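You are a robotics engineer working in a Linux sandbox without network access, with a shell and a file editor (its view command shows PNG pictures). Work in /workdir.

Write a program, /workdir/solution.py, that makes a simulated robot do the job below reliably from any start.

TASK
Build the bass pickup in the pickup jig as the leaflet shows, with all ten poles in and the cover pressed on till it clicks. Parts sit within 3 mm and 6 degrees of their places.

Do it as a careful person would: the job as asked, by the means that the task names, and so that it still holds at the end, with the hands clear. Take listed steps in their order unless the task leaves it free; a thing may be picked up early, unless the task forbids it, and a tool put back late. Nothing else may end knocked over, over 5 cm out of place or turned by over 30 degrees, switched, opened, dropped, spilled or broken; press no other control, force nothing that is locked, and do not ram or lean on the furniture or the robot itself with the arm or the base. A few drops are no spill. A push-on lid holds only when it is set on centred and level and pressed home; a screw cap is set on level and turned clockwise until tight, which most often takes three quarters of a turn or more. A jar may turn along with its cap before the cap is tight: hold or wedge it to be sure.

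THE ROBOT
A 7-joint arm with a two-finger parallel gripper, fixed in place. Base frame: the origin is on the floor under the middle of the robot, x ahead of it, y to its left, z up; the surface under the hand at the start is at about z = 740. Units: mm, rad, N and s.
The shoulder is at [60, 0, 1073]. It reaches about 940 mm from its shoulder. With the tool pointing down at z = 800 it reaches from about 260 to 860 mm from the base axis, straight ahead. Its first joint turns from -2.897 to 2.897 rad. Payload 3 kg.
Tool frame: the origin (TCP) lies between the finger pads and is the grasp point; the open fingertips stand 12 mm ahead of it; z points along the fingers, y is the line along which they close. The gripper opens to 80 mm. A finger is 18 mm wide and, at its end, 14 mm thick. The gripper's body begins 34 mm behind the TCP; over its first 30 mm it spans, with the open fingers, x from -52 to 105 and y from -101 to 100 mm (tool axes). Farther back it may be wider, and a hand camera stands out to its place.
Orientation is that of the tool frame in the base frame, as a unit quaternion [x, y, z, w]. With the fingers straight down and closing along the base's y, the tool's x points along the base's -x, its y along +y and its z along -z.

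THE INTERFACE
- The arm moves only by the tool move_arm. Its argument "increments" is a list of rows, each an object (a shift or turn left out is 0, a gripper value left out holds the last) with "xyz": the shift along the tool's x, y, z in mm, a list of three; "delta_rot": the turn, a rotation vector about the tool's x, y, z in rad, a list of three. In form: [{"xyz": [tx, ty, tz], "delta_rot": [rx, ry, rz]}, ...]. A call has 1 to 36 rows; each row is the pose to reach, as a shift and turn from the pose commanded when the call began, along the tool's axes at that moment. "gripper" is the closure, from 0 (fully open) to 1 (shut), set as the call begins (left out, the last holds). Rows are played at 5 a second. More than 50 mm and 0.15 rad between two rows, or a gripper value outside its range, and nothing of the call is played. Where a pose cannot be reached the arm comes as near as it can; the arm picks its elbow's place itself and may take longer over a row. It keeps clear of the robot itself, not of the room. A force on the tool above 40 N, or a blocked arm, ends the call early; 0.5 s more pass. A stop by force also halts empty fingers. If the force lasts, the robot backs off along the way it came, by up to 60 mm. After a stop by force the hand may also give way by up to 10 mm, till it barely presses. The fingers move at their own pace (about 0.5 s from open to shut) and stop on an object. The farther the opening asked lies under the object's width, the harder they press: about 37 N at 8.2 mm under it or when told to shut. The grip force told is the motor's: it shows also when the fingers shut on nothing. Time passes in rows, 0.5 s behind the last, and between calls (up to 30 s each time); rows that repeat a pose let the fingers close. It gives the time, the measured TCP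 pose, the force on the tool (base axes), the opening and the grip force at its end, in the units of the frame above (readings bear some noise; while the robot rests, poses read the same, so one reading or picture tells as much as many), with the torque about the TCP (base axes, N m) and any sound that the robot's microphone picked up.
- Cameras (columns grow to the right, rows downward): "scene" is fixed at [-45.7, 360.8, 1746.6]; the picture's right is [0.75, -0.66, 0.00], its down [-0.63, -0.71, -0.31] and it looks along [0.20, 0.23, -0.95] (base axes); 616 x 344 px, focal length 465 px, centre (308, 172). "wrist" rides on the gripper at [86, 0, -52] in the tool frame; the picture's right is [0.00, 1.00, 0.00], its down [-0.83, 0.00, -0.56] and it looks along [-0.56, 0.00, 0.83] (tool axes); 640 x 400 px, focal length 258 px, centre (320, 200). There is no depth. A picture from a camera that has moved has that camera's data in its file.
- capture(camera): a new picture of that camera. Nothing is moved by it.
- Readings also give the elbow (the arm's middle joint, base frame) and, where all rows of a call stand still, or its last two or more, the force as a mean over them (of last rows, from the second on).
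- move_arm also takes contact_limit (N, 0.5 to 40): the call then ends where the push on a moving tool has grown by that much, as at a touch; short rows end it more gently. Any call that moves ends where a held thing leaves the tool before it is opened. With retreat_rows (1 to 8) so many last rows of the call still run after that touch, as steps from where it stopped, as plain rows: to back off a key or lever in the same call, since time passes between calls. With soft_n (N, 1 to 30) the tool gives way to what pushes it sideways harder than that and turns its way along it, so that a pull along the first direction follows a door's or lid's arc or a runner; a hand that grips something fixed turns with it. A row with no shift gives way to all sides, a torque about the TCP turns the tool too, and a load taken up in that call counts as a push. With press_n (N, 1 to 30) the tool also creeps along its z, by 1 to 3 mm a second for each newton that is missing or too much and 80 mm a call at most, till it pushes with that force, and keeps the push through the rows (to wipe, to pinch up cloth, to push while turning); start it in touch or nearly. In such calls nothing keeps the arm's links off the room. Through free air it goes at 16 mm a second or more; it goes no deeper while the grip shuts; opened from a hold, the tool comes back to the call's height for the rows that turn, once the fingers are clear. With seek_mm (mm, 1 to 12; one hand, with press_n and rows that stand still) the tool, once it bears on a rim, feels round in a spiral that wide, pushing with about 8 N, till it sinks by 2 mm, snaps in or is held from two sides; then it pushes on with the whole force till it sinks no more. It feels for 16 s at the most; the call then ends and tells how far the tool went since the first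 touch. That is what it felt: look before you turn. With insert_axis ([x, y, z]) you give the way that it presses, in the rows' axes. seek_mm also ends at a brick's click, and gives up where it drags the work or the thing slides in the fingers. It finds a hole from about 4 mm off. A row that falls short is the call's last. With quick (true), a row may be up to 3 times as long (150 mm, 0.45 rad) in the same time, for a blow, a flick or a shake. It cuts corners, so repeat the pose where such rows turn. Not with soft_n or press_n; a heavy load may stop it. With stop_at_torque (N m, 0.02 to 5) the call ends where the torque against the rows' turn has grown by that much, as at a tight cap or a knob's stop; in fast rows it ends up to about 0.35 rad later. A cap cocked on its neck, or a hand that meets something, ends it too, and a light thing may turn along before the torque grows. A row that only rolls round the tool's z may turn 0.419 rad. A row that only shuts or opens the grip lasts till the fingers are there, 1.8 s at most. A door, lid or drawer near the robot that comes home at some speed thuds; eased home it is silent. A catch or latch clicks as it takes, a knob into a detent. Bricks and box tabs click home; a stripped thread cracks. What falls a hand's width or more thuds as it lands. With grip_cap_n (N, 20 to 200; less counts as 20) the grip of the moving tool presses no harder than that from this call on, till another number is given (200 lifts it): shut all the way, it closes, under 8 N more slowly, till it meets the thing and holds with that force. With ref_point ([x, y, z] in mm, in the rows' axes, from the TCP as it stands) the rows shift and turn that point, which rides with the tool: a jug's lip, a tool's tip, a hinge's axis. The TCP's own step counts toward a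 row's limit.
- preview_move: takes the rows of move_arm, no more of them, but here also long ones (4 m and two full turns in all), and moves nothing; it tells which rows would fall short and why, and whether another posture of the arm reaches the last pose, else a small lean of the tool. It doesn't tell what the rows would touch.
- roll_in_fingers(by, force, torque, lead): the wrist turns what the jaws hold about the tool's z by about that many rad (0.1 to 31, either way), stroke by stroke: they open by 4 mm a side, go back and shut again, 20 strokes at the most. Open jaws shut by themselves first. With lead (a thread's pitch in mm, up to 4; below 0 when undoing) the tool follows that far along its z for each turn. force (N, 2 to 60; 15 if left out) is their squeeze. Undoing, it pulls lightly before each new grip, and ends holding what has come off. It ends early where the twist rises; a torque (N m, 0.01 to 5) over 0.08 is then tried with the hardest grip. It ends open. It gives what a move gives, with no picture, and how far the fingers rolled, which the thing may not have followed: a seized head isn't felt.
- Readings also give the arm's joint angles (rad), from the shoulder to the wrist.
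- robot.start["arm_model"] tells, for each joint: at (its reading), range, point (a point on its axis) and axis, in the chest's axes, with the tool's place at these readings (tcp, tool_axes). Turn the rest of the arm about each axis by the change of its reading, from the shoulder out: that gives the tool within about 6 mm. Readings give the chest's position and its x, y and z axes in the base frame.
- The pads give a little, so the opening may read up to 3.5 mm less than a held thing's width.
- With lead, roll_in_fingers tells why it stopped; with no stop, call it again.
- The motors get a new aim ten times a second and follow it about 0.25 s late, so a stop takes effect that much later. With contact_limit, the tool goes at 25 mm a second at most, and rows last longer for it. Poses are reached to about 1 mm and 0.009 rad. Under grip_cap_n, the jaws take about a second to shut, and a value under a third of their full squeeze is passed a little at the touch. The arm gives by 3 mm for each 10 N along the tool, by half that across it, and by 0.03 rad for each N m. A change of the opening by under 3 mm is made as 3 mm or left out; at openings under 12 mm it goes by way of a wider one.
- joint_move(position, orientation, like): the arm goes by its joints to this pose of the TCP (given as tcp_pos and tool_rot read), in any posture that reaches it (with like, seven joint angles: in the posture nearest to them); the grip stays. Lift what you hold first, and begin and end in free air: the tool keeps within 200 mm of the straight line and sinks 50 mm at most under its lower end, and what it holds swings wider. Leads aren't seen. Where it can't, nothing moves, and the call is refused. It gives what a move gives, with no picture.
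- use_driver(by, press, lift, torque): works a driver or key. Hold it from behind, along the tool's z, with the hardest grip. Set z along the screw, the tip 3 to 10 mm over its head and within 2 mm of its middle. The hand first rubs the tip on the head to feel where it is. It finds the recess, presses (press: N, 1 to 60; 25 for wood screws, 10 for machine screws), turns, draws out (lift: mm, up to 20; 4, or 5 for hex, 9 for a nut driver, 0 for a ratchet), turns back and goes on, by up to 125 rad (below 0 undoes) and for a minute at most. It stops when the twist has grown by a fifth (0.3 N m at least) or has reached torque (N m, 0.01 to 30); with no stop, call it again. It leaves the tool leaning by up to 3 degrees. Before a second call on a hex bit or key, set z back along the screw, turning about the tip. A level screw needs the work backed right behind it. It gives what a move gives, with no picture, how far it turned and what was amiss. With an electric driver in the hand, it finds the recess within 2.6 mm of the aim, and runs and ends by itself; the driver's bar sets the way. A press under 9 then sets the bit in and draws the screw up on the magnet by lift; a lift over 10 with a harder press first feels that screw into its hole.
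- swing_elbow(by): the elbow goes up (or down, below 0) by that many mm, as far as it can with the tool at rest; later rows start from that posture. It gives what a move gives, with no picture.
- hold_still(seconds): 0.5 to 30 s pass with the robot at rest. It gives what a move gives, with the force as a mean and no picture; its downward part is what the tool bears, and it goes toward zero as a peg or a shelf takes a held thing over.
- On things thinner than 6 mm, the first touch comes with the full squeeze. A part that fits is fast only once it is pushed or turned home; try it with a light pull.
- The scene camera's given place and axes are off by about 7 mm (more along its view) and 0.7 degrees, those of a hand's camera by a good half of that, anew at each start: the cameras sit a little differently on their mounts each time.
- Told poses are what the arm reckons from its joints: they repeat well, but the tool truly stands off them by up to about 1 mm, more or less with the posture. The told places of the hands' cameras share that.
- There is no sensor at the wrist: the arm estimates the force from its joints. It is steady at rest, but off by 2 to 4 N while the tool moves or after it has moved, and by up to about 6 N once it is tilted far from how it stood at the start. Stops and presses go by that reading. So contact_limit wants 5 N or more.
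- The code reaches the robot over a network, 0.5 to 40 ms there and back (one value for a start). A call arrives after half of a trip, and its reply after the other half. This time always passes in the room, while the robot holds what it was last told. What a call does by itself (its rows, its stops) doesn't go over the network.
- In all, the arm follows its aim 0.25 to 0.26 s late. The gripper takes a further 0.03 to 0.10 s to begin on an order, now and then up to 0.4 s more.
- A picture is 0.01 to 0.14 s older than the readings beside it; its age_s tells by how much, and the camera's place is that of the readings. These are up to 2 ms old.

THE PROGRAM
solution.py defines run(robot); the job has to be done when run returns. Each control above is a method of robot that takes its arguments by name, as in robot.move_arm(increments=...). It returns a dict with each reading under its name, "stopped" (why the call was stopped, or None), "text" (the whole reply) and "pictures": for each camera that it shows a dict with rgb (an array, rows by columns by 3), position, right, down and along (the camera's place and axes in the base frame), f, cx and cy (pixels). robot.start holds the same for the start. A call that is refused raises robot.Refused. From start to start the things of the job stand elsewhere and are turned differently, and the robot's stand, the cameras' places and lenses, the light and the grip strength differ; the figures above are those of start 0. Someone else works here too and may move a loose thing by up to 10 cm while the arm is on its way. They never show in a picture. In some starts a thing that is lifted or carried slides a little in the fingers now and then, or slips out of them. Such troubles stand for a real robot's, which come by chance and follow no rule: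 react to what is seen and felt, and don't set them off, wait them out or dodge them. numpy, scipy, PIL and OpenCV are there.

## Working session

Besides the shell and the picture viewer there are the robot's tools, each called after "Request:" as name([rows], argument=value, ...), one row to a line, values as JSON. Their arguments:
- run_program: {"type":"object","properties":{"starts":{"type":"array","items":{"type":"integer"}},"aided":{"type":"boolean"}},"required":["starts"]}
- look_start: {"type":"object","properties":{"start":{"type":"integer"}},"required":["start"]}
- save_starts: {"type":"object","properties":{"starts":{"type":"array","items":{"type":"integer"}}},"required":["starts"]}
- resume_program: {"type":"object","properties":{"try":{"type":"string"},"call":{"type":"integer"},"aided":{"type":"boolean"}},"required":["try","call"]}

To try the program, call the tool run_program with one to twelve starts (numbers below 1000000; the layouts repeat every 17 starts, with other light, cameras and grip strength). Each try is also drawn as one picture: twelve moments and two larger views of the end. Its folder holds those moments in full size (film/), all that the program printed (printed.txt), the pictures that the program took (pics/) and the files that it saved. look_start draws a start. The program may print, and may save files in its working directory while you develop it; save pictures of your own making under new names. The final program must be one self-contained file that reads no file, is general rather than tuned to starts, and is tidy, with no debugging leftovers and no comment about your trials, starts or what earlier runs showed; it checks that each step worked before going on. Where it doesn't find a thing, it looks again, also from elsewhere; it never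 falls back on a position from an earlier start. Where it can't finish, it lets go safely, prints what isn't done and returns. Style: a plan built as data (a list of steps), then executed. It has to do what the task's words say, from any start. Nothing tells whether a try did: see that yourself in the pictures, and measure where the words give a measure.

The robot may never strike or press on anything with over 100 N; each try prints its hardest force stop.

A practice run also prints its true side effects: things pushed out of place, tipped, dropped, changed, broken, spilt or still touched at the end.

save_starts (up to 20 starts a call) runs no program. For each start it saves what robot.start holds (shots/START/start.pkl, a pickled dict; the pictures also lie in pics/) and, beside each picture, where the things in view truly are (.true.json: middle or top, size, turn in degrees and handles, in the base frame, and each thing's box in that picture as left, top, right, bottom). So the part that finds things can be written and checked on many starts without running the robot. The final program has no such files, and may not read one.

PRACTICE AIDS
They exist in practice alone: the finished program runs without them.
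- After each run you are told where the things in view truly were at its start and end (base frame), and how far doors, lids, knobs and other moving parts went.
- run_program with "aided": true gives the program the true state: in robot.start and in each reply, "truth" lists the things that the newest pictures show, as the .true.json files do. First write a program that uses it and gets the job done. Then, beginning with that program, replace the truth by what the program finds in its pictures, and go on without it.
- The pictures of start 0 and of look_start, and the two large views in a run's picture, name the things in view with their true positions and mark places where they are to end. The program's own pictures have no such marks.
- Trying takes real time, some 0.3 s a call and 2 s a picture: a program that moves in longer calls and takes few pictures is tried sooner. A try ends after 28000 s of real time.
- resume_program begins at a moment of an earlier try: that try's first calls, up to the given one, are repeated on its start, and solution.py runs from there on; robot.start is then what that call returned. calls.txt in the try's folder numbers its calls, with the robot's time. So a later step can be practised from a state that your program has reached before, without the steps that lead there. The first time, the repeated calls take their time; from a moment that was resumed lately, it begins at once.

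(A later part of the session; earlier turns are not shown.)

Request:
run_program(starts=[100,101,102,103,104,105,106,107,108,109,110,111])

```text
start 100: the program ran to its end; ended at 588 s after 403 calls; force stops 0; side effects: none; picture: runs/041_start100/film.png
truly, at the start (base frame, mm): green baseplate middle [396.0, 648.0, 758.0], turned -67.0 degrees; wound bass coil middle [209.0, 443.0, 747.0], turned 44.0 degrees; wound bass coil middle [237.0, 703.0, 747.0], turned 138.0 degrees; pole piece middle [684.0, 440.0, 750.0], turned -72.0 degrees; pole piece middle [437.0, 361.0, 750.0], turned 170.0 degrees; pole piece middle [456.0, 282.0, 750.0], turned 165.0 degrees; pole piece middle [266.0, 491.0, 750.0], turned 72.0 degrees; pole piece middle [525.0, 424.0, 750.0], turned 67.0 degrees; pole piece middle [484.0, 547.0, 750.0], turned -130.0 degrees; pole piece middle [627.0, 547.0, 750.0], turned 170.0 degrees; pole piece middle [602.0, 330.0, 750.0], turned 140.0 degrees; pole piece middle [708.0, 392.0, 750.0], turned 169.0 degrees; pole piece middle [467.0, 391.0, 750.0], turned -58.0 degrees; black bass cover middle [326.0, 384.0, 749.0], turned -178.0 degrees
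truly, at the end (base frame, mm): green baseplate middle [428.0, 499.0, 760.0], turned -45.0 degrees; wound bass coil middle [436.0, 508.0, 766.0], turned 135.0 degrees; wound bass coil middle [420.0, 491.0, 766.0], turned 135.0 degrees; pole piece middle [420.0, 491.0, 769.0], turned -87.0 degrees; pole piece middle [448.0, 496.0, 769.0], turned 164.0 degrees; pole piece middle [395.0, 516.0, 769.0], turned -130.0 degrees; pole piece middle [461.0, 483.0, 769.0], turned 77.0 degrees; pole piece middle [436.0, 508.0, 769.0], turned 68.0 degrees; pole piece middle [412.0, 532.0, 769.0], turned -124.0 degrees; pole piece middle [445.0, 466.0, 769.0], turned -149.0 degrees; pole piece middle [408.0, 504.0, 769.0], turned 175.0 degrees; pole piece middle [432.0, 479.0, 769.0], turned 174.0 degrees; pole piece middle [424.0, 520.0, 769.0], turned -25.0 degrees; black bass cover middle [428.0, 499.0, 768.0], turned -45.0 degrees; baseplate rest middle [396.0, 648.0, 747.0], turned -67.0 degrees; drilled pole block middle [573.0, 389.0, 749.0], turned -45.0 degrees
put in pole 10: the pole is not where it was
The pickup is built and its cover has clicked.

start 101: the program ran to its end; ended at 442 s after 282 calls; force stops 1, the hardest at 40 N; side effects: none; picture: runs/041_start101/film.png
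truly, at the start (base frame, mm): green baseplate middle [113.0, 713.0, 758.0], turned 4.0 degrees; wound bass coil middle [46.0, 607.0, 747.0], turned -120.0 degrees; wound bass coil middle [-115.0, 570.0, 747.0], turned 153.0 degrees; pole piece middle [448.0, 651.0, 750.0], turned -61.0 degrees; pole piece middle [428.0, 498.0, 750.0], turned 100.0 degrees; pole piece middle [433.0, 731.0, 750.0], turned -121.0 degrees; black bass cover middle [163.0, 449.0, 749.0], turned 115.0 degrees
truly, at the end (base frame, mm): green baseplate middle [199.0, 606.0, 760.0], turned 0.0 degrees; wound bass coil middle [199.0, 617.0, 766.0], turned 180.0 degrees; wound bass coil middle [199.0, 594.0, 766.0], turned -180.0 degrees; pole piece middle [217.0, 616.0, 769.0], turned -48.0 degrees; pole piece middle [164.0, 594.0, 769.0], turned -131.0 degrees; pole piece middle [235.0, 617.0, 769.0], turned -162.0 degrees; pole piece middle [200.0, 617.0, 769.0], turned -176.0 degrees; pole piece middle [199.0, 594.0, 769.0], turned -29.0 degrees; pole piece middle [165.0, 617.0, 769.0], turned -7.0 degrees; pole piece middle [182.0, 617.0, 769.0], turned 95.0 degrees; pole piece middle [217.0, 594.0, 769.0], turned 161.0 degrees; pole piece middle [181.0, 594.0, 769.0], turned 43.0 degrees; pole piece middle [234.0, 594.0, 769.0], turned -50.0 degrees; black bass cover middle [199.0, 606.0, 768.0], turned 180.0 degrees; baseplate rest middle [113.0, 713.0, 747.0], turned 4.0 degrees; drilled pole block middle [380.0, 630.0, 749.0], turned 0.0 degrees
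The pickup is built and its cover has clicked.

start 102: the program ran to its end; ended at 581 s after 375 calls; force stops 0; side effects: none; picture: runs/041_start102/film.png
truly, at the start (base frame, mm): green baseplate middle [44.0, 745.0, 758.0], turned 11.0 degrees; wound bass coil middle [-93.0, 620.0, 747.0], turned -169.0 degrees; wound bass coil middle [44.0, 496.0, 747.0], turned 131.0 degrees; pole piece middle [197.0, 590.0, 750.0], turned -144.0 degrees; pole piece middle [175.0, 777.0, 750.0], turned 4.0 degrees; pole piece middle [204.0, 795.0, 750.0], turned -154.0 degrees; pole piece middle [2.0, 589.0, 750.0], turned -165.0 degrees; pole piece middle [180.0, 542.0, 750.0], turned 141.0 degrees; pole piece middle [370.0, 518.0, 750.0], turned -46.0 degrees; pole piece middle [221.0, 490.0, 750.0], turned -42.0 degrees; pole piece middle [285.0, 531.0, 750.0], turned -153.0 degrees; pole piece middle [228.0, 616.0, 750.0], turned -14.0 degrees; black bass cover middle [362.0, 767.0, 749.0], turned 176.0 degrees; baseplate rest middle [44.0, 745.0, 747.0], turned 11.0 degrees
truly, at the end (base frame, mm): green baseplate middle [100.0, 604.0, 760.0], turned 0.0 degrees; wound bass coil middle [99.0, 593.0, 766.0], turned 180.0 degrees; pole piece middle [65.0, 615.0, 769.0], turned -139.0 degrees; pole piece middle [135.0, 616.0, 769.0], turned -75.0 degrees; pole piece middle [116.0, 592.0, 769.0], turned -138.0 degrees; pole piece middle [83.0, 615.0, 769.0], turned -165.0 degrees; pole piece middle [100.0, 616.0, 769.0], turned -138.0 degrees; pole piece middle [99.0, 593.0, 769.0], turned 35.0 degrees; pole piece middle [117.0, 616.0, 769.0], turned -42.0 degrees; pole piece middle [64.0, 593.0, 769.0], turned -165.0 degrees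; pole piece middle [134.0, 593.0, 769.0], turned -15.0 degrees; pole piece middle [81.0, 593.0, 769.0], turned -52.0 degrees; black bass cover middle [100.0, 604.0, 768.0], turned 180.0 degrees; baseplate rest middle [44.0, 745.0, 747.0], turned 11.0 degrees; drilled pole block middle [280.0, 630.0, 749.0], turned 0.0 degrees; bass pickup leaflet middle [90.0, 926.0, 873.0], turned 0.0 degrees
set coil 2 on its pins: the fingers closed to 0.0 mm instead of 22
set the cover on: the part slipped out of the fingers
The pickup is built and its cover has clicked.

start 103: the program ran to its end; ended at 437 s after 290 calls; force stops 0; side effects: none; picture: runs/041_start103/film.png
truly, at the start (base frame, mm): green baseplate middle [563.0, 538.0, 758.0], turned -55.0 degrees; wound bass coil middle [378.0, 365.0, 747.0], turned 147.0 degrees; wound bass coil middle [387.0, 532.0, 747.0], turned -102.0 degrees; pole piece middle [484.0, 570.0, 750.0], turned 63.0 degrees; pole piece middle [749.0, 255.0, 750.0], turned 126.0 degrees; pole piece middle [477.0, 308.0, 750.0], turned 46.0 degrees; pole piece middle [579.0, 155.0, 750.0], turned 61.0 degrees; pole piece middle [616.0, 190.0, 750.0], turned 148.0 degrees; pole piece middle [563.0, 194.0, 750.0], turned 94.0 degrees; pole piece middle [694.0, 214.0, 750.0], turned 59.0 degrees; pole piece middle [752.0, 410.0, 750.0], turned -162.0 degrees; pole piece middle [713.0, 488.0, 750.0], turned 35.0 degrees; pole piece middle [499.0, 281.0, 750.0], turned -54.0 degrees; black bass cover middle [644.0, 417.0, 749.0], turned -60.0 degrees; baseplate rest middle [563.0, 538.0, 747.0], turned -55.0 degrees; drilled pole block middle [679.0, 283.0, 749.0], turned -45.0 degrees
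truly, at the end (base frame, mm): green baseplate middle [534.0, 393.0, 760.0], turned -45.0 degrees; wound bass coil middle [542.0, 401.0, 766.0], turned 135.0 degrees; wound bass coil middle [525.0, 385.0, 766.0], turned -45.0 degrees; pole piece middle [542.0, 401.0, 769.0], turned 67.0 degrees; pole piece middle [525.0, 385.0, 769.0], turned 151.0 degrees; pole piece middle [517.0, 426.0, 769.0], turned 51.0 degrees; pole piece middle [513.0, 397.0, 769.0], turned 45.0 degrees; pole piece middle [567.0, 376.0, 769.0], turned -139.0 degrees; pole piece middle [554.0, 389.0, 769.0], turned 98.0 degrees; pole piece middle [500.0, 410.0, 769.0], turned 123.0 degrees; pole piece middle [538.0, 373.0, 769.0], turned -147.0 degrees; pole piece middle [550.0, 361.0, 769.0], turned 67.0 degrees; pole piece middle [530.0, 414.0, 769.0], turned -9.0 degrees; black bass cover middle [534.0, 393.0, 768.0], turned -45.0 degrees; baseplate rest middle [563.0, 538.0, 747.0], turned -55.0 degrees; drilled pole block middle [679.0, 283.0, 749.0], turned -45.0 degrees
The pickup is built and its cover has clicked.

start 104: the program ran to its end; ended at 488 s after 320 calls; force stops 0; side effects: none; picture: runs/041_start104/film.png
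truly, at the start (base frame, mm): green baseplate middle [591.0, 39.0, 758.0], turned -124.0 degrees; wound bass coil middle [406.0, -220.0, 747.0], turned 155.0 degrees; wound bass coil middle [393.0, -96.0, 747.0], turned 10.0 degrees; pole piece middle [562.0, -270.0, 750.0], turned -105.0 degrees; pole piece middle [499.0, -375.0, 750.0], turned 128.0 degrees; pole piece middle [579.0, -402.0, 750.0], turned 39.0 degrees; pole piece middle [654.0, -384.0, 750.0], turned -21.0 degrees; pole piece middle [612.0, -247.0, 750.0], turned 38.0 degrees; pole piece middle [740.0, -407.0, 750.0], turned -32.0 degrees; pole piece middle [786.0, -305.0, 750.0], turned 63.0 degrees; pole piece middle [587.0, -277.0, 750.0], turned -112.0 degrees; pole piece middle [642.0, -422.0, 750.0], turned -40.0 degrees; pole piece middle [582.0, -41.0, 750.0], turned 46.0 degrees; black bass cover middle [733.0, -105.0, 749.0], turned -80.0 degrees; baseplate rest middle [591.0, 39.0, 747.0], turned -124.0 degrees
truly, at the end (base frame, mm): green baseplate middle [604.0, -150.0, 760.0], turned -90.0 degrees; wound bass coil middle [593.0, -150.0, 766.0], turned 90.0 degrees; wound bass coil middle [615.0, -150.0, 766.0], turned 90.0 degrees; pole piece middle [615.0, -149.0, 769.0], turned -126.0 degrees; pole piece middle [615.0, -185.0, 769.0], turned 138.0 degrees; pole piece middle [593.0, -115.0, 769.0], turned 100.0 degrees; pole piece middle [593.0, -185.0, 769.0], turned -59.0 degrees; pole piece middle [616.0, -115.0, 769.0], turned 41.0 degrees; pole piece middle [593.0, -150.0, 769.0], turned -1.0 degrees; pole piece middle [615.0, -167.0, 769.0], turned 123.0 degrees; pole piece middle [593.0, -168.0, 769.0], turned -111.0 degrees; pole piece middle [593.0, -133.0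, 769.0], turned -41.0 degrees; pole piece middle [615.0, -133.0, 769.0], turned 46.0 degrees; black bass cover middle [604.0, -150.0, 768.0], turned -90.0 degrees; drilled pole block middle [630.0, -330.0, 749.0], turned -90.0 degrees; baseplate rest middle [591.0, 39.0, 747.0], turned -124.0 degrees
set coil 1 on its pins: the part slipped out of the fingers
The pickup is built and its cover has clicked.

start 105: the program ran to its end; ended at 431 s after 281 calls; force stops 0; side effects: none; picture: runs/041_start105/film.png
truly, at the start (base frame, mm): green baseplate middle [751.0, 71.0, 758.0], turned -84.0 degrees; wound bass coil middle [691.0, 232.0, 747.0], turned 93.0 degrees; wound bass coil middle [494.0, 89.0, 747.0], turned -165.0 degrees; pole piece middle [655.0, -349.0, 750.0], turned -29.0 degrees; pole piece middle [795.0, -247.0, 750.0], turned 41.0 degrees; pole piece middle [724.0, -132.0, 750.0], turned 22.0 degrees; pole piece middle [511.0, -242.0, 750.0], turned 108.0 degrees; pole piece middle [529.0, -310.0, 750.0], turned 91.0 degrees; pole piece middle [474.0, -185.0, 750.0], turned -28.0 degrees; pole piece middle [471.0, -130.0, 750.0], turned -120.0 degrees; pole piece middle [733.0, -234.0, 750.0], turned 97.0 degrees; pole piece middle [483.0, -273.0, 750.0], turned -92.0 degrees; pole piece middle [673.0, 36.0, 750.0], turned 39.0 degrees; black bass cover middle [431.0, -20.0, 749.0], turned 39.0 degrees; control pot middle [560.0, -456.0, 757.0], turned -70.0 degrees; drilled pole block middle [630.0, -230.0, 749.0], turned -90.0 degrees
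truly, at the end (base frame, mm): green baseplate middle [606.0, -50.0, 760.0], turned -90.0 degrees; wound bass coil middle [594.0, -51.0, 766.0], turned 90.0 degrees; pole piece middle [595.0, -86.0, 769.0], turned -29.0 degrees; pole piece middle [594.0, -68.0, 769.0], turned -9.0 degrees; pole piece middle [617.0, -33.0, 769.0], turned -69.0 degrees; pole piece middle [617.0, -85.0, 769.0], turned 107.0 degrees; pole piece middle [595.0, -51.0, 769.0], turned 91.0 degrees; pole piece middle [617.0, -67.0, 769.0], turned -27.0 degrees; pole piece middle [617.0, -50.0, 769.0], turned -120.0 degrees; pole piece middle [594.0, -15.0, 769.0], turned 99.0 degrees; pole piece middle [594.0, -33.0, 769.0], turned -141.0 degrees; pole piece middle [617.0, -15.0, 769.0], turned 41.0 degrees; black bass cover middle [606.0, -50.0, 768.0], turned 90.0 degrees; baseplate rest middle [751.0, 71.0, 747.0], turned -84.0 degrees; drilled pole block middle [630.0, -230.0, 749.0], turned -90.0 degrees; bass pickup leaflet middle [923.0, -37.0, 873.0], turned -88.0 degrees
The pickup is built and its cover has clicked.

start 106: the program ran to its end; ended at 454 s after 291 calls; force stops 0; side effects: none; picture: runs/041_start106/film.png
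truly, at the start (base frame, mm): green baseplate middle [68.0, 720.0, 758.0], turned 1.0 degrees; wound bass coil middle [6.0, 525.0, 747.0], turned 174.0 degrees; wound bass coil middle [-59.0, 601.0, 747.0], turned 25.0 degrees; pole piece middle [288.0, 740.0, 750.0], turned -19.0 degrees; pole piece middle [422.0, 705.0, 750.0], turned -150.0 degrees; pole piece middle [163.0, 473.0, 750.0], turned 21.0 degrees; pole piece middle [228.0, 543.0, 750.0], turned 139.0 degrees; pole piece middle [388.0, 627.0, 745.0], turned 108.0 degrees; pole piece middle [210.0, 475.0, 750.0], turned -47.0 degrees; pole piece middle [436.0, 569.0, 750.0], turned -177.0 degrees; pole piece middle [394.0, 541.0, 750.0], turned 56.0 degrees; pole piece middle [109.0, 467.0, 750.0], turned 43.0 degrees; pole piece middle [379.0, 587.0, 750.0], turned 29.0 degrees; black bass cover middle [201.0, 699.0, 749.0], turned -22.0 degrees; drilled pole block middle [321.0, 614.0, 749.0], turned 0.0 degrees; baseplate rest middle [68.0, 720.0, 747.0], turned 1.0 degrees
truly, at the end (base frame, mm): green baseplate middle [150.0, 605.0, 760.0], turned 0.0 degrees; wound bass coil middle [150.0, 617.0, 766.0], turned -180.0 degrees; wound bass coil middle [149.0, 594.0, 766.0], turned 0.0 degrees; pole piece middle [185.0, 617.0, 769.0], turned -100.0 degrees; pole piece middle [166.0, 594.0, 769.0], turned -107.0 degrees; pole piece middle [133.0, 617.0, 769.0], turned -70.0 degrees; pole piece middle [115.0, 617.0, 769.0], turned 138.0 degrees; pole piece middle [185.0, 594.0, 769.0], turned 150.0 degrees; pole piece middle [150.0, 617.0, 769.0], turned -43.0 degrees; pole piece middle [149.0, 594.0, 769.0], turned -77.0 degrees; pole piece middle [131.0, 594.0, 769.0], turned 68.0 degrees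; pole piece middle [167.0, 617.0, 769.0], turned 44.0 degrees; pole piece middle [114.0, 594.0, 769.0], turned 92.0 degrees; black bass cover middle [150.0, 605.0, 768.0], turned 0.0 degrees; baseplate rest middle [68.0, 720.0, 747.0], turned 1.0 degrees; drilled pole block middle [321.0, 614.0, 749.0], turned 0.0 degrees
The pickup is built and its cover has clicked.

start 107: the program ran to its end; ended at 520 s after 332 calls; force stops 0; side effects: none; picture: runs/041_start107/film.png
truly, at the start (base frame, mm): green baseplate middle [-20.0, 737.0, 758.0], turned 2.0 degrees; wound bass coil middle [-150.0, 784.0, 747.0], turned 171.0 degrees; wound bass coil middle [-143.0, 660.0, 747.0], turned -95.0 degrees; pole piece middle [299.0, 543.0, 750.0], turned -159.0 degrees; pole piece middle [338.0, 532.0, 750.0], turned 90.0 degrees; black bass cover middle [110.0, 754.0, 749.0], turned -1.0 degrees; control pot middle [457.0, 560.0, 757.0], turned 20.0 degrees; control pot middle [392.0, 626.0, 757.0], turned -35.0 degrees; control pot middle [455.0, 692.0, 757.0], turned 60.0 degrees; drilled pole block middle [237.0, 669.0, 749.0], turned -10.0 degrees
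truly, at the end (base frame, mm): green baseplate middle [50.0, 605.0, 760.0], turned 0.0 degrees; wound bass coil middle [50.0, 594.0, 766.0], turned -180.0 degrees; wound bass coil middle [50.0, 617.0, 766.0], turned 0.0 degrees; pole piece middle [85.0, 618.0, 769.0], turned -137.0 degrees; pole piece middle [32.0, 594.0, 769.0], turned -99.0 degrees; pole piece middle [32.0, 617.0, 769.0], turned 42.0 degrees; pole piece middle [67.0, 595.0, 769.0], turned 76.0 degrees; pole piece middle [85.0, 594.0, 769.0], turned 168.0 degrees; pole piece middle [50.0, 594.0, 769.0], turned 91.0 degrees; pole piece middle [15.0, 594.0, 769.0], turned -170.0 degrees; pole piece middle [67.0, 617.0, 769.0], turned -57.0 degrees; pole piece middle [50.0, 618.0, 769.0], turned -164.0 degrees; pole piece middle [15.0, 617.0, 769.0], turned 72.0 degrees; black bass cover middle [50.0, 605.0, 768.0], turned 0.0 degrees; baseplate rest middle [-20.0, 737.0, 747.0], turned 2.0 degrees; drilled pole block middle [237.0, 669.0, 749.0], turned -10.0 degrees
set coil 2 on its pins: something is in the fingers' way at the coil
The pickup is built and its cover has clicked.

start 108: the program ran to its end; ended at 445 s after 288 calls; force stops 0; side effects: none; picture: runs/041_start108/film.png
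truly, at the start (base frame, mm): green baseplate middle [487.0, 575.0, 758.0], turned -60.0 degrees; wound bass coil middle [377.0, 348.0, 747.0], turned 135.0 degrees; wound bass coil middle [411.0, 473.0, 747.0], turned 52.0 degrees; pole piece middle [596.0, 312.0, 750.0], turned 2.0 degrees; pole piece middle [815.0, 368.0, 750.0], turned 180.0 degrees; pole piece middle [603.0, 138.0, 750.0], turned -92.0 degrees; pole piece middle [594.0, 199.0, 750.0], turned -45.0 degrees; pole piece middle [464.0, 383.0, 750.0], turned -133.0 degrees; pole piece middle [672.0, 361.0, 750.0], turned 0.0 degrees; pole piece middle [643.0, 371.0, 750.0], turned -106.0 degrees; pole piece middle [743.0, 412.0, 750.0], turned 53.0 degrees; black bass cover middle [649.0, 487.0, 749.0], turned -54.0 degrees; control pot middle [790.0, 73.0, 757.0], turned -25.0 degrees; control pot middle [791.0, 165.0, 757.0], turned -80.0 degrees
truly, at the end (base frame, mm): green baseplate middle [534.0, 392.0, 760.0], turned -45.0 degrees; wound bass coil middle [526.0, 384.0, 766.0], turned 135.0 degrees; wound bass coil middle [542.0, 401.0, 766.0], turned 135.0 degrees; pole piece middle [517.0, 425.0, 769.0], turned 6.0 degrees; pole piece middle [551.0, 359.0, 769.0], turned 56.0 degrees; pole piece middle [527.0, 384.0, 769.0], turned -147.0 degrees; pole piece middle [555.0, 389.0, 769.0], turned 80.0 degrees; pole piece middle [514.0, 396.0, 769.0], turned -37.0 degrees; pole piece middle [567.0, 376.0, 769.0], turned -39.0 degrees; pole piece middle [539.0, 372.0, 769.0], turned -78.0 degrees; pole piece middle [543.0, 401.0, 769.0], turned -5.0 degrees; pole piece middle [530.0, 413.0, 769.0], turned -141.0 degrees; pole piece middle [502.0, 409.0, 769.0], turned 48.0 degrees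; black bass cover middle [534.0, 392.0, 768.0], turned -45.0 degrees; baseplate rest middle [487.0, 575.0, 747.0], turned -60.0 degrees; drilled pole block middle [729.0, 292.0, 749.0], turned -41.0 degrees
The pickup is built and its cover has clicked.

start 109: the program ran to its end; ended at 461 s after 294 calls; force stops 0; side effects: none; picture: runs/041_start109/film.png
truly, at the start (base frame, mm): green baseplate middle [500.0, 574.0, 758.0], turned -64.0 degrees; wound bass coil middle [440.0, 323.0, 747.0], turned 114.0 degrees; wound bass coil middle [267.0, 416.0, 747.0], turned -144.0 degrees; pole piece middle [371.0, 391.0, 750.0], turned 21.0 degrees; pole piece middle [493.0, 343.0, 750.0], turned 91.0 degrees; pole piece middle [579.0, 293.0, 750.0], turned 114.0 degrees; pole piece middle [464.0, 477.0, 750.0], turned 26.0 degrees; pole piece middle [800.0, 273.0, 750.0], turned -138.0 degrees; pole piece middle [773.0, 349.0, 750.0], turned 0.0 degrees; pole piece middle [556.0, 257.0, 750.0], turned -116.0 degrees; pole piece middle [526.0, 488.0, 750.0], turned 95.0 degrees; pole piece middle [726.0, 388.0, 745.0], turned 123.0 degrees; pole piece middle [647.0, 169.0, 750.0], turned 170.0 degrees; black bass cover middle [648.0, 467.0, 749.0], turned -42.0 degrees; baseplate rest middle [500.0, 574.0, 747.0], turned -64.0 degrees; drilled pole block middle [679.0, 283.0, 749.0], turned -45.0 degrees
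truly, at the end (base frame, mm): green baseplate middle [534.0, 393.0, 760.0], turned -45.0 degrees; wound bass coil middle [542.0, 402.0, 766.0], turned 135.0 degrees; wound bass coil middle [525.0, 385.0, 766.0], turned 135.0 degrees; pole piece middle [501.0, 410.0, 769.0], turned 77.0 degrees; pole piece middle [517.0, 426.0, 769.0], turned 87.0 degrees; pole piece middle [555.0, 389.0, 769.0], turned 119.0 degrees; pole piece middle [542.0, 402.0, 769.0], turned 10.0 degrees; pole piece middle [538.0, 373.0, 769.0], turned -113.0 degrees; pole piece middle [513.0, 398.0, 769.0], turned 75.0 degrees; pole piece middle [567.0, 377.0, 769.0], turned -122.0 degrees; pole piece middle [529.0, 414.0, 769.0], turned 21.0 degrees; pole piece middle [550.0, 361.0, 769.0], turned 16.0 degrees; pole piece middle [525.0, 385.0, 769.0], turned -114.0 degrees; black bass cover middle [534.0, 393.0, 768.0], turned -45.0 degrees; baseplate rest middle [500.0, 574.0, 747.0], turned -64.0 degrees; drilled pole block middle [679.0, 283.0, 749.0], turned -45.0 degrees
The pickup is built and its cover has clicked.

start 110: the program ran to its end; ended at 509 s after 336 calls; force stops 0; side effects: none; picture: runs/041_start110/film.png
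truly, at the start (base frame, mm): green baseplate middle [767.0, -77.0, 758.0], turned -105.0 degrees; wound bass coil middle [467.0, -162.0, 747.0], turned -26.0 degrees; wound bass coil middle [447.0, -72.0, 747.0], turned -161.0 degrees; pole piece middle [774.0, -177.0, 750.0], turned -73.0 degrees; pole piece middle [719.0, -170.0, 750.0], turned 1.0 degrees; pole piece middle [515.0, 49.0, 750.0], turned -162.0 degrees; pole piece middle [785.0, 32.0, 750.0], turned 166.0 degrees; pole piece middle [647.0, -343.0, 750.0], turned 36.0 degrees; pole piece middle [793.0, -211.0, 750.0], turned 131.0 degrees; pole piece middle [667.0, -41.0, 750.0], turned 81.0 degrees; pole piece middle [658.0, -386.0, 750.0], turned -159.0 degrees; pole piece middle [482.0, -296.0, 750.0], turned -29.0 degrees; pole piece middle [752.0, -259.0, 750.0], turned -72.0 degrees; black bass cover middle [703.0, 124.0, 749.0], turned -84.0 degrees; drilled pole block middle [630.0, -280.0, 749.0], turned -90.0 degrees; baseplate rest middle [767.0, -77.0, 747.0], turned -105.0 degrees
truly, at the end (base frame, mm): green baseplate middle [605.0, -101.0, 760.0], turned -90.0 degrees; wound bass coil middle [616.0, -101.0, 766.0], turned -90.0 degrees; wound bass coil middle [594.0, -101.0, 766.0], turned -90.0 degrees; pole piece middle [616.0, -119.0, 769.0], turned -152.0 degrees; pole piece middle [616.0, -83.0, 769.0], turned -87.0 degrees; pole piece middle [616.0, -101.0, 769.0], turned -170.0 degrees; pole piece middle [594.0, -83.0, 769.0], turned 117.0 degrees; pole piece middle [595.0, -118.0, 769.0], turned 81.0 degrees; pole piece middle [594.0, -66.0, 769.0], turned 135.0 degrees; pole piece middle [616.0, -66.0, 769.0], turned 75.0 degrees; pole piece middle [595.0, -135.0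, 769.0], turned -158.0 degrees; pole piece middle [594.0, -100.0, 769.0], turned -21.0 degrees; pole piece middle [616.0, -136.0, 769.0], turned -132.0 degrees; black bass cover middle [605.0, -101.0, 768.0], turned -90.0 degrees; baseplate rest middle [767.0, -77.0, 747.0], turned -105.0 degrees; drilled pole block middle [630.0, -280.0, 749.0], turned -90.0 degrees
put in pole 1: the part slipped out of the fingers
The pickup is built and its cover has clicked.

start 111: the program ran to its end; ended at 498 s after 315 calls; force stops 1, the hardest at 73 N; side effects: none; picture: runs/041_start111/film.png
truly, at the start (base frame, mm): green baseplate middle [151.0, 750.0, 758.0], turned -11.0 degrees; wound bass coil middle [-41.0, 543.0, 747.0], turned 84.0 degrees; wound bass coil middle [-206.0, 624.0, 747.0], turned -58.0 degrees; pole piece middle [388.0, 614.0, 750.0], turned -89.0 degrees; pole piece middle [371.0, 524.0, 750.0], turned 147.0 degrees; black bass cover middle [93.0, 444.0, 749.0], turned 4.0 degrees; control pot middle [507.0, 560.0, 757.0], turned 20.0 degrees; control pot middle [442.0, 626.0, 757.0], turned -35.0 degrees
truly, at the end (base frame, mm): green baseplate middle [99.0, 606.0, 760.0], turned 0.0 degrees; wound bass coil middle [99.0, 617.0, 766.0], turned 0.0 degrees; wound bass coil middle [100.0, 594.0, 766.0], turned 0.0 degrees; pole piece middle [100.0, 594.0, 769.0], turned -65.0 degrees; pole piece middle [82.0, 594.0, 769.0], turned -108.0 degrees; pole piece middle [117.0, 594.0, 769.0], turned -50.0 degrees; pole piece middle [135.0, 594.0, 769.0], turned -79.0 degrees; pole piece middle [116.0, 618.0, 769.0], turned -146.0 degrees; pole piece middle [65.0, 594.0, 769.0], turned -156.0 degrees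; pole piece middle [81.0, 617.0, 769.0], turned 162.0 degrees; pole piece middle [134.0, 617.0, 769.0], turned -79.0 degrees; pole piece middle [64.0, 617.0, 769.0], turned -80.0 degrees; pole piece middle [99.0, 618.0, 769.0], turned 45.0 degrees; black bass cover middle [99.0, 606.0, 768.0], turned 0.0 degrees; baseplate rest middle [151.0, 750.0, 747.0], turned -11.0 degrees; drilled pole block middle [280.0, 630.0, 749.0], turned 0.0 degrees
The pickup is built and its cover has clicked.
```

```bash
cd /workdir; md5sum solution.py; wc -l solution.py; ls runs | tail -20; ls runs/041_start111; cat runs/041_start111/printed.txt; wc -l runs/041_start111/calls.txt
```

```text
71ee12f94a8c4a9d37943a3aa14532fd  solution.py
1537 solution.py
039_start634
039_start73
040_start519
040_start536
040_start549
040_start557
040_start561
040_start73
041_start100
041_start101
041_start102
041_start103
041_start104
041_start105
041_start106
041_start107
041_start108
041_start109
041_start110
041_start111
calls.txt
film
film.png
pics
printed.txt
solution.py
The pickup is built and its cover has clicked.
315 runs/041_start111/calls.txt
```

View /workdir/runs/041_start111/film.png

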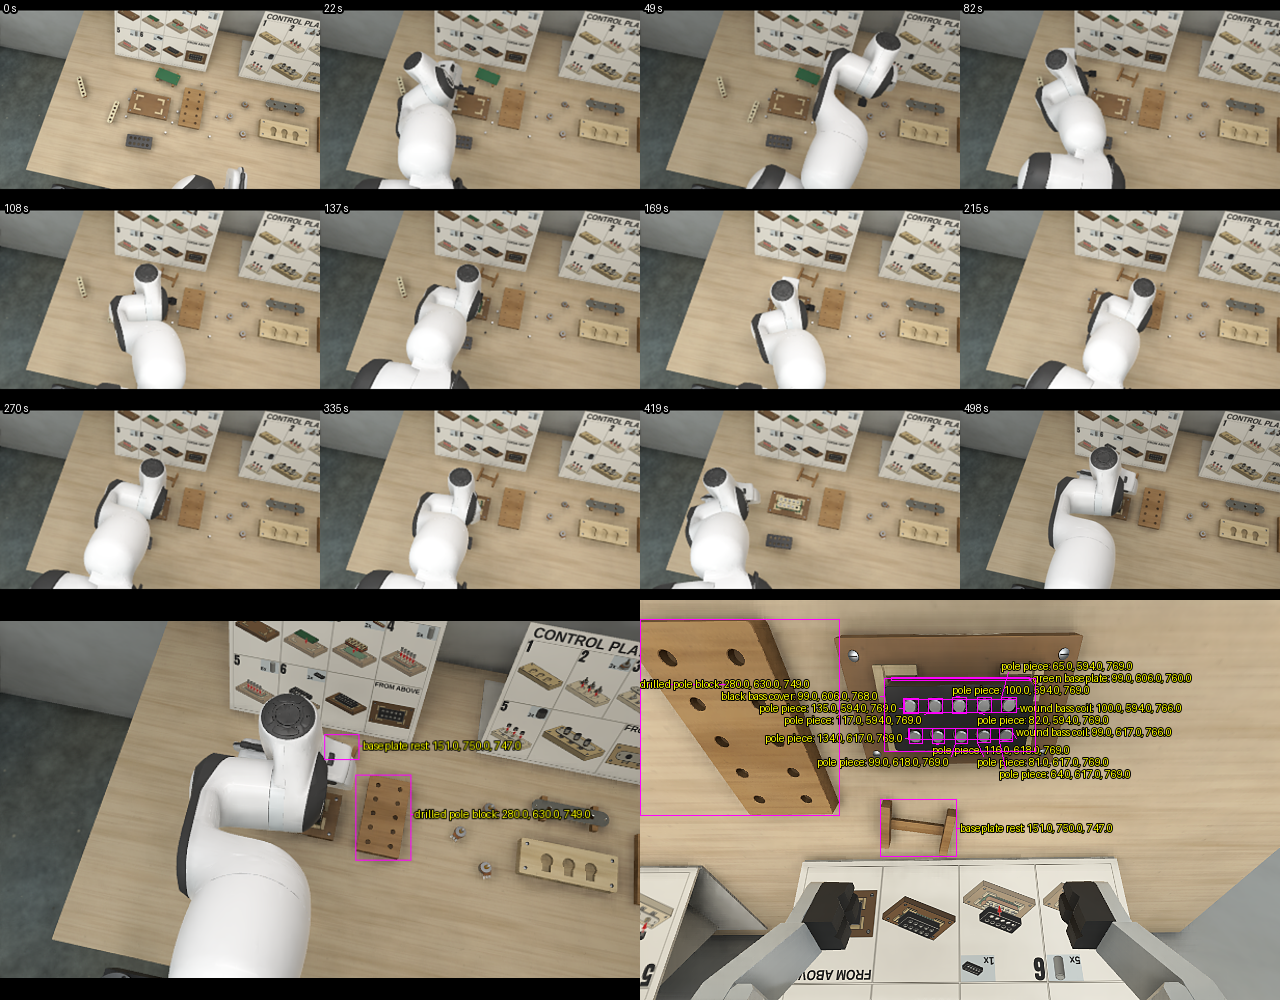

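```bash
cd /workdir; cut -c1-220 runs/041_start111/calls.txt | head -30; grep -n -i -E "stop|force" runs/041_start111/calls.txt | cut -c1-260 | head -60
```

```text
1 0.0 s preview_move
2 0.0 s capture
3 1.9 s preview_move
4 5.4 s move_arm
5 5.4 s capture
6 10.1 s move_arm
7 10.1 s capture
8 14.5 s move_arm
9 14.5 s capture
10 17.2 s move_arm
11 17.2 s capture
12 21.9 s move_arm
13 21.9 s capture
14 24.2 s move_arm
15 24.2 s capture
16 27.9 s move_arm
17 27.9 s capture
18 28.1 s preview_move
19 34.6 s move_arm
20 35.7 s move_arm
21 36.8 s move_arm
22 36.8 s capture
23 36.8 s preview_move
24 39.4 s move_arm
25 39.4 s capture
26 39.4 s preview_move
27 41.9 s move_arm
28 43.0 s move_arm
29 44.1 s move_arm
30 44.1 s capture
```

```bash
cd /workdir; tail -60 runs/041_start111/calls.txt | tr '\n' ';'; echo; cat dev.py; cat lg.sh; cat build.sh
```

```text
256 407.2 s move_arm;257 408.3 s move_arm;258 409.4 s move_arm;259 410.5 s move_arm;260 411.6 s move_arm;261 413.3 s move_arm;262 415.2 s move_arm;263 416.3 s move_arm;264 417.6 s move_arm;265 417.7 s preview_move;266 419.4 s move_arm;267 419.4 s capture;268 423.5 s move_arm;269 425.6 s move_arm;270 425.6 s capture;271 426.9 s move_arm;272 427.3 s preview_move;273 430.9 s move_arm;274 430.9 s capture;275 434.3 s move_arm;276 435.4 s move_arm;277 436.9 s move_arm;278 436.9 s capture;279 441.0 s move_arm;280 441.0 s capture;281 443.6 s move_arm;282 443.6 s capture;283 443.9 s preview_move;284 448.4 s move_arm;285 448.4 s capture;286 452.5 s move_arm;287 454.6 s move_arm;288 454.6 s capture;289 455.9 s move_arm;290 456.0 s preview_move;291 458.7 s move_arm;292 458.7 s capture;293 462.9 s move_arm;294 464.2 s move_arm;295 465.7 s move_arm;296 470.6 s move_arm;297 470.6 s capture;298 473.0 s move_arm;299 473.0 s capture;300 473.0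 s preview_move;301 478.1 s move_arm;302 480.8 s move_arm;303 481.7 s move_arm;304 482.6 s move_arm;305 483.5 s move_arm;306 484.4 s move_arm;307 485.3 s move_arm;308 486.2 s move_arm;309 487.1 s move_arm;310 488.8 s move_arm;311 493.7 s move_arm;312 493.7 s capture;313 496.2 s move_arm;314 496.2 s capture;315 497.6 s move_arm;


# ======== development wrapper (not part of the final program)
import pickle, time, traceback, sys
np.set_printoptions(precision=2, suppress=True, linewidth=170)
LOG=open('log.txt','w'); SHOTS=[]; STATE={'clock':0}
def L(*a): print(f"[{STATE['clock']:6.1f}]",*a,file=LOG,flush=True)
def desc(T):
    lean,yaw=lean_and_yaw(T)
    return f"{T[:3,3].round(1)} yaw{yaw:.0f} p{-np.degrees(np.arcsin(T[2,0])):.1f} r{np.degrees(np.arcsin(T[2,1])):.1f}"
def wrapm(cls,name,after):
    f=getattr(cls,name)
    def g(self,*a,**k):
        r=f(self,*a,**k)
        try: after(self,r,*a,**k)
        except Exception as e: L('logger',name,repr(e))
        return r
    setattr(cls,name,g)
_measure=measure
def measure(outlines,guess,pictures,spread,*a,**k):
    pose,share=_measure(outlines,guess,pictures,spread,*a,**k)
    who=sys._getframe(1).f_code.co_name
    if who in('<listcomp>','<lambda>','<dictcomp>'): who=sys._getframe(2).f_code.co_name
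    if who=='<genexpr>': who=sys._getframe(2).f_code.co_name
    if (len(pictures)==1 and who not in('pole_excess','look_again','count_poles')) or who in('confirm_part','look_at_holes'):
        d=inv(pictures[0].tool)[:3,:3]@(pose[:3,3]-guess[:3,3]); r=Rotation.from_matrix((inv(guess)@pose)[:3,:3]).as_rotvec(True)
        L(f"   {who} pic{getattr(pictures[0],'n',-1)} share {share:.2f} d(tool) {d} rot {r.round(1)} at {pose[:3,3].round(1)}")
    for p in pictures:
        if hasattr(p,'n'): SHOTS[p.n]['fits'].append((who,[(o.points,o.solid) for o in outlines],pose,share))
    return pose,share
def _look(self):
    r=self.robot.capture(camera="wrist"); data=r["pictures"]["wrist"]
    p=Picture(data,self.reading["tcp_pos"],self.opening,self.eye); p.n=len(SHOTS)
    SHOTS.append(dict(data=data,tcp=self.reading["tcp_pos"],opening=self.opening,eye=self.eye,truth=r.get('truth'),fits=[],who=sys._getframe(1).f_code.co_name))
    return p
Arm.look=_look
_play=Arm.play
def play(self,poses,**o):
    try: return _play(self,poses,**o)
    finally:
        r=self.reading; STATE['clock']=r['clock']; STATE['calls']=STATE.get('calls',0)+1
        STATE.setdefault('J',[]).append((r['clock'],*r['joint angles'],*r['tcp_pos']))
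        extra=[l for l in r['text'].split('\n') if any(k in l for k in('heard','first touch','out of reach'))]
        who=sys._getframe(1).f_code.co_name
        if r['stopped'] or extra or who in('press_cover','grip','feel_in','press_pole','arrive'):
            L(f"   {who}: {desc(self.tool)} w{self.opening:.1f} F{np.array(r['ft_force'])} {(r['stopped'] or '')[:60]} {extra}")
Arm.play=play
wrapm(Arm,'lower',lambda s,r,t,*a,**k:L(f"   lower -> short {r:.1f} miss(tool) {(inv(t)@s.tool)[:3,3]} at {desc(s.tool)} Fz {s.reading['ft_force'][2]}"))
wrapm(Job,'choose',lambda s,r,o,c,what:L(f"  choose {what}: cost {r.cost:.1f} {desc(r.pose)} open {r.opening:.0f} makeshift {r.makeshift} swing {r.swing} strain {strain(r.pose):.1f}"))
wrapm(Job,'survey',lambda s,r,*a:L('  survey',[(t.shape.name[:5]+'L'*bool(lying(t.pose)),*t.pose[:3,3].round().astype(int).tolist()) for t in s.bench.loose]))
wrapm(Bench,'__init__',lambda s,r,j:L('  jig',j[:3,3],s.back))
def _la(s,r,t,p,*a):
    f=max([f for f in SHOTS[p.n]['fits'] if f[0]=='look_again'],key=lambda f:f[3])
    L(f"   look_again pic{p.n} share {f[3]:.2f} d(tool) {p.tool[:3,:3].T@(r-t.pose)[:3,3]} at {r[:3,3].round(1)} tilt {tilt(r):.0f}")
wrapm(Job,'look_again',_la)
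wrapm(Bench,'has_colour',lambda s,r,sh,*a:r or L('   wrong colour',sh.name,a[0][:3,3]))
wrapm(Job,'line_up',lambda s,r,seat:L(f"  lined up {desc(r[0])} drop {r[1]} grip {s.grip[:3,3]}"))
wrapm(Job,'count_poles',lambda s,r,p:L('  poles',''.join('x' if q in s.bench.built else '.' for q in POLE_SEATS)))
wrapm(Job,'pole_excess',lambda s,r,q,p:(r or (r is None and sys._getframe(2).f_code.co_name=='insert_pole')) and L('  PROUD',r,q.x,q.y,'pic',p.n))
def _fs(s,r,p):
    tr=SHOTS[p.n]['truth']; now=apply(p.tool@s.grip,[0,0,0 if s.held.shape is POLE else s.held.shape.height/2]); t=''
    if tr:
        ms=[np.array(x['centre'],float) for x in tr if 'centre' in x]; m=min(ms,key=lambda q:np.linalg.norm(q-now)); t=f'truth-est (tool) {p.tool[:3,:3].T@(m-now)}'
    L('   follow_slide grip',s.grip[:3,3],t)
wrapm(Job,'follow_slide',_fs)
wrapm(Arm,'untwist',lambda s,r,p:L('  UNTWIST',np.array(s.reading['joint angles']),s.reading['text'][:100].replace('\n',' ')))
_carry=carry_out
def carry_out(job,step):
    L('STEP',step.what,np.array(job.arm.reading['joint angles']).round(1)); STATE['job']=job; return _carry(job,step)
_print=print
def print(*a,**k):
    _print(*a,**k)
    if 'file' not in k: L('PRINT',*a)
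_run=run
def run(robot):
    t=time.process_time()
    try: _run(robot)
    except Exception: L(traceback.format_exc()); raise
    finally:
        L('cpu',time.process_time()-t,'pictures',len(SHOTS),'calls',STATE.get('calls'))
        np.save('joints.npy',np.array(STATE.get('J',[])))
        pickle.dump(SHOTS,open('shots.pkl','wb'))
#!/bin/bash
# lg.sh RUN FROM_REGEX NLINES [EXCLUDE]
sed -n "/$2/,\$p" runs/$1/log.txt | grep -v "${4:-zzzz}" | sed 's/miss(tool)//; s/d(tool)//; s/makeshift False swing 0//; s/  */ /g; s/rot \[-\?0\. -\?0\. -\?0\. \?\]//; s/stopped in row [0-9]*: //; s/the force on the tool changed by as much/touch/; s/\[ /[/g; s/strain 0.0//' | cut -c1-${W:-170} | head -$3
#!/bin/bash
# build.sh [extra files]: core.py = the program, solution.py = program + extras
cd /workdir; cat src/[0-9]_*.py > core.py; cat core.py "$@" > solution.py
```

```bash
cd /workdir; wc -l src/*; cat src/1_*.py; cat src/2_*.py
```

```text
  103 src/1_geometry.py
  128 src/2_shapes.py
  217 src/3_vision.py
  212 src/4_bench.py
  177 src/5_arm.py
  116 src/6_plan.py
  584 src/7_job.py
 1537 total
"""Builds the bass pickup in its jig: baseplate, two coils, ten poles, cover.

The wrist camera is calibrated on the jig. Parts are found by matching
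their colours from above and measured by fitting their outlines to the pictures' edges.
Lengths are in mm, angles in degrees, poses are 4 x 4 matrices in the base frame.
"""
import heapq
import re
from collections import namedtuple
from contextlib import suppress
from dataclasses import dataclass
from functools import cache
from itertools import chain, islice, product, zip_longest

import cv2
import numpy as np
from scipy.spatial.transform import Rotation


class Trouble(Exception):
    """Something did not go as it should; the step is looked at afresh."""


# ---------------------------------------------------------------------------- geometry

inv = np.linalg.inv


def shift(x=0.0, y=0.0, z=0.0):
    pose = np.eye(4)
    pose[:3, 3] = x, y, z
    return pose


def turn(axis, degrees):
    pose = np.eye(4)
    i, j = {"x": (1, 2), "y": (2, 0), "z": (0, 1)}[axis]
    cos, sin = np.cos(np.radians(degrees)), np.sin(np.radians(degrees))
    pose[i, i], pose[i, j], pose[j, i], pose[j, j] = cos, -sin, sin, cos
    return pose


def nudge(change):
    """The pose of three shifts and a rotation vector in degrees."""
    pose = shift(*change[:3])
    pose[:3, :3] = cv2.Rodrigues(np.radians(np.asarray(change[3:6], float)))[0]
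    return pose


def apply(pose, points):
    return np.asarray(points, float) @ pose[:3, :3].T + pose[:3, 3]


def hand_pose(position, yaw, pitch=0.0, roll=0.0):
    """Fingers down, the camera looking towards yaw; a positive pitch lowers the camera."""
    return shift(*position) @ turn("z", yaw) @ turn("y", 180 - pitch) @ turn("x", roll)


def heading(vector):
    return np.degrees(np.arctan2(vector[1], vector[0]))


def wrap(degrees):
    return (degrees + 180) % 360 - 180


def tilt(pose):
    return np.degrees(np.arccos(np.clip(pose[2, 2], -1, 1)))


def levelled(pose):
    return shift(*pose[:3, 3]) @ turn("z", heading(pose[:, 0]))


def raised(pose, by):
    return shift(z=by) @ pose


def gap(a, b):
    """The level distance between two poses."""
    return np.linalg.norm(a[:2, 3] - b[:2, 3])


def circle(x, y, z, radius, corners=16):
    angle = np.arange(corners) * 2 * np.pi / corners
    return np.c_[x + radius * np.cos(angle), y + radius * np.sin(angle), np.full(corners, z)]


def rectangle(half_x, half_y, z, rounding=0.0):
    angle = np.radians([0, 30, 60, 90] if rounding else [0])
    arc = np.c_[half_x - rounding + rounding * np.cos(angle), half_y - rounding + rounding * np.sin(angle)]
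    ring = np.vstack([arc, arc[::-1] * [-1, 1], -arc, arc[::-1] * [1, -1]])
    return np.c_[ring, np.full(len(ring), z)]


def prism(ring, z):
    return np.vstack([ring, np.c_[ring[:, :2], np.full(len(ring), z)]])


def box(xs, ys, zs):
    return np.array(list(product(xs, ys, zs)), float)


# ---------------------------------------------------------------------------- the things

# An outline is a closed line on a thing or, if solid, the silhouette of a convex body. Its
# contrast weighs red, green and blue such that the inside is higher; None takes any edge.
Outline = namedtuple("Outline", "points solid contrast")


@dataclass(eq=False)
class Shape:
    """The origin is the middle of the underside (a pole's: its centre), x runs along the length.

    The paint is what the thing looks like from above: its top first, then what is drawn over or
    around it, in colours relative to the bench.
    """
    name: str
    half: tuple
    height: float
    body: np.ndarray
    outlines: list
    paint: list


LIGHT, DARK = (0.58, 0.58, 0.58), (-0.58, -0.58, -0.58)
GREEN, GREY, COPPER = (-1.3, 0.9, -0.1), (-1.0, -0.1, 1.35), (1.1, -0.8, -0.6)
POLE_RADIUS, POLE_LENGTH = 4.75, 20.0
HOLES = [17.5 * i for i in range(-2, 3)]
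ROW = 11.25
CORNERS = list(product((-1, 1), repeat=2))


def displacement(shape, a, b):
    """How far a shape's points move at the most from one pose to another."""
    return np.linalg.norm(apply(a, shape.body) - apply(b, shape.body), axis=1).max()


def make_jig():
    top = rectangle(85, 50, 16)
    screws = [circle(74 * i, 39 * j, 16.5, 3.7, 12) for i, j in CORNERS]
    stop = np.array([(60.6, 33.6, 21), (29.8, 33.6, 21), (29.8, 27.6, 21), (29.8, 25.6, 19), (52.6, 25.6, 19),
                     (52.6, 7.8, 19), (54.6, 7.8, 21), (60.6, 7.8, 21)])
    stops = [stop * [i, j, 1] for i, j in CORNERS]
    bevel = np.array([0, 0, 0.5])
    outlines = [Outline(top - bevel, False, None)] + [Outline(line - bevel, False, LIGHT) for line in stops]
    paint = [(top, (0.62, 0.5, 0.42))] + [(line, (1, 1.03, 1)) for line in stops]
    paint += [(line, (0.75, 0.85, 1.05)) for line in screws]
    return Shape("jig", (85, 50), 16, prism(top, 0), outlines, paint)


def make_block():
    top = rectangle(85, 45, 18, 3)
    holes = [circle(32 * i, 24 * j, 18, 5.2) for i in range(-2, 3) for j in (-1, 1)]
    outlines = [Outline(top, False, None)] + [Outline(line, False, DARK) for line in holes]
    paint = [(top, (0.8, 0.65, 0.47))] + [(line, (0.3, 0.22, 0.18)) for line in holes]
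    return Shape("pole block", (85, 45), 18, prism(top, 0), outlines, paint)


def make_plate():
    top = rectangle(51.8, 24.8, 3, 3)
    body = prism(top, 0)
    return Shape("baseplate", (52, 25), 3, body, [Outline(body, True, GREEN)], [(top, (0.27, 0.58, 0.46))])


def make_coil():
    top = rectangle(49, 10.85, 15, 8)
    holes = [circle(x, 0, 14.6, 4.9) for x in HOLES] + [circle(x, 0, 14.6, 1.85, 8) for x in (-45, 45)]
    outlines = [Outline(line, False, DARK) for line in holes] + [Outline(prism(top, 14), True, LIGHT)]
    shadow = np.vstack([top, top[:1], rectangle(52, 14, 15, 10), rectangle(52, 14, 15, 10)[:1]])
    paint = [(top, (1.08, 1.16, 1.16)), (shadow, (0.8, 0.68, 0.6))] + [(line, (0.3, 0.2, 0.17)) for line in holes]
    return Shape("coil", (49, 11), 15, prism(top, 0), outlines, paint)


def make_fallen_coil():
    """A coil that lies on its side, the winding facing up."""
    on_side = shift(0, 7.5, 11) @ turn("x", 90)
    body = apply(on_side, make_coil().body)
    rim = rectangle(48, 10.3, 1.3, 8)[:8]
    winding = apply(on_side, np.vstack([rim, rim[::-1] + [0, 0, 12.4]]))
    paint = [(winding, (0.95, 0.65, 0.48))]
    return Shape("coil", (49, 7.5), 22, body, [Outline(winding, False, COPPER), Outline(body, True, None)], paint)


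def make_cover():
    top = rectangle(51.8, 24.8, 17, 3)
    body = prism(top, 0)
    return Shape("cover", (52, 25), 17, body, [Outline(body, True, DARK)], [(top, (0.24, 0.27, 0.34))])


def make_pole():
    end = circle(0, 0, POLE_LENGTH / 2 - 0.6, POLE_RADIUS, 24)
    body = prism(end, 0.3 - POLE_LENGTH / 2)
    outlines = [Outline(end, False, GREY), Outline(body, True, None)]
    return Shape("pole", (POLE_RADIUS, POLE_RADIUS), POLE_LENGTH, body, outlines, [])


def stub(excess):
    """The outlines of what shows of a pole in a coil, if it sticks out by that much too far."""
    top = POLE_LENGTH / 2 + excess
    return [Outline(prism(circle(0, 0, top - 0.5, POLE_RADIUS, 24), 5), True, None),
            Outline(circle(0, 0, top, POLE_RADIUS - 0.35, 24), False, None)]


def make_bar(name, half_x, half_y, height):
    return Shape(name, (half_x, half_y), height, prism(rectangle(half_x, half_y, height), 0), [], [])


JIG, BLOCK, PLATE, COVER, POLE = make_jig(), make_block(), make_plate(), make_cover(), make_pole()
COIL, FALLEN_COIL = make_coil(), make_fallen_coil()
STOP = make_bar("jig stop", 15.5, 13, 21)
RAIL, TIE = make_bar("baseplate rest's rail", 5, 34, 14), make_bar("baseplate rest's tie", 31, 8, 4)

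# The hand in the tool frame: convex pieces that hide the view, and points that must stay clear.
TIP, PAD = 12.3, 8.8
FINGER = [box((-9, 9), (0, 14), (-6, 11.5)),
          np.vstack([box((-9, 9), (6, 14), (-4,)), box((-12, 12), (13, 26), (-22, -40))])]
FINGER_POINTS = np.vstack([box(np.linspace(-PAD, PAD, 4), (0, 7, 14), (TIP, 4, -4)),
                           box((-10.5, 0, 10.5), (10, 20), (-13,)), box((-12, 0, 12), (13, 26), (-22, -32))])
HAND_POINTS = np.array([(x, y, z) for x, z, half_y in (
    (-35, -34, 101), (-18, -34, 101), (0, -34, 101), (18, -34, 101), (35, -34, 101), (-52, -45, 101), (52, -45, 101),
    (-53, -64, 101), (-55, -82, 101), (-55, -100, 101), (-60, -125, 70), (-60, -160, 70), (-70, -220, 70),
    (70, -48, 55), (88, -53, 55), (105, -57.5, 55), (113, -75, 55), (113, -95, 55), (70, -220, 70))
    for y in np.linspace(-half_y, half_y, 13)])
NOMINAL_EYE = shift(86.4, 0, -52.6) @ turn("y", -34.215) @ turn("z", 90)


def on_both_fingers(points, opening):
    return [(points + [0, opening / 2, 0]) * [1, side, 1] for side in (-1, 1)]
```

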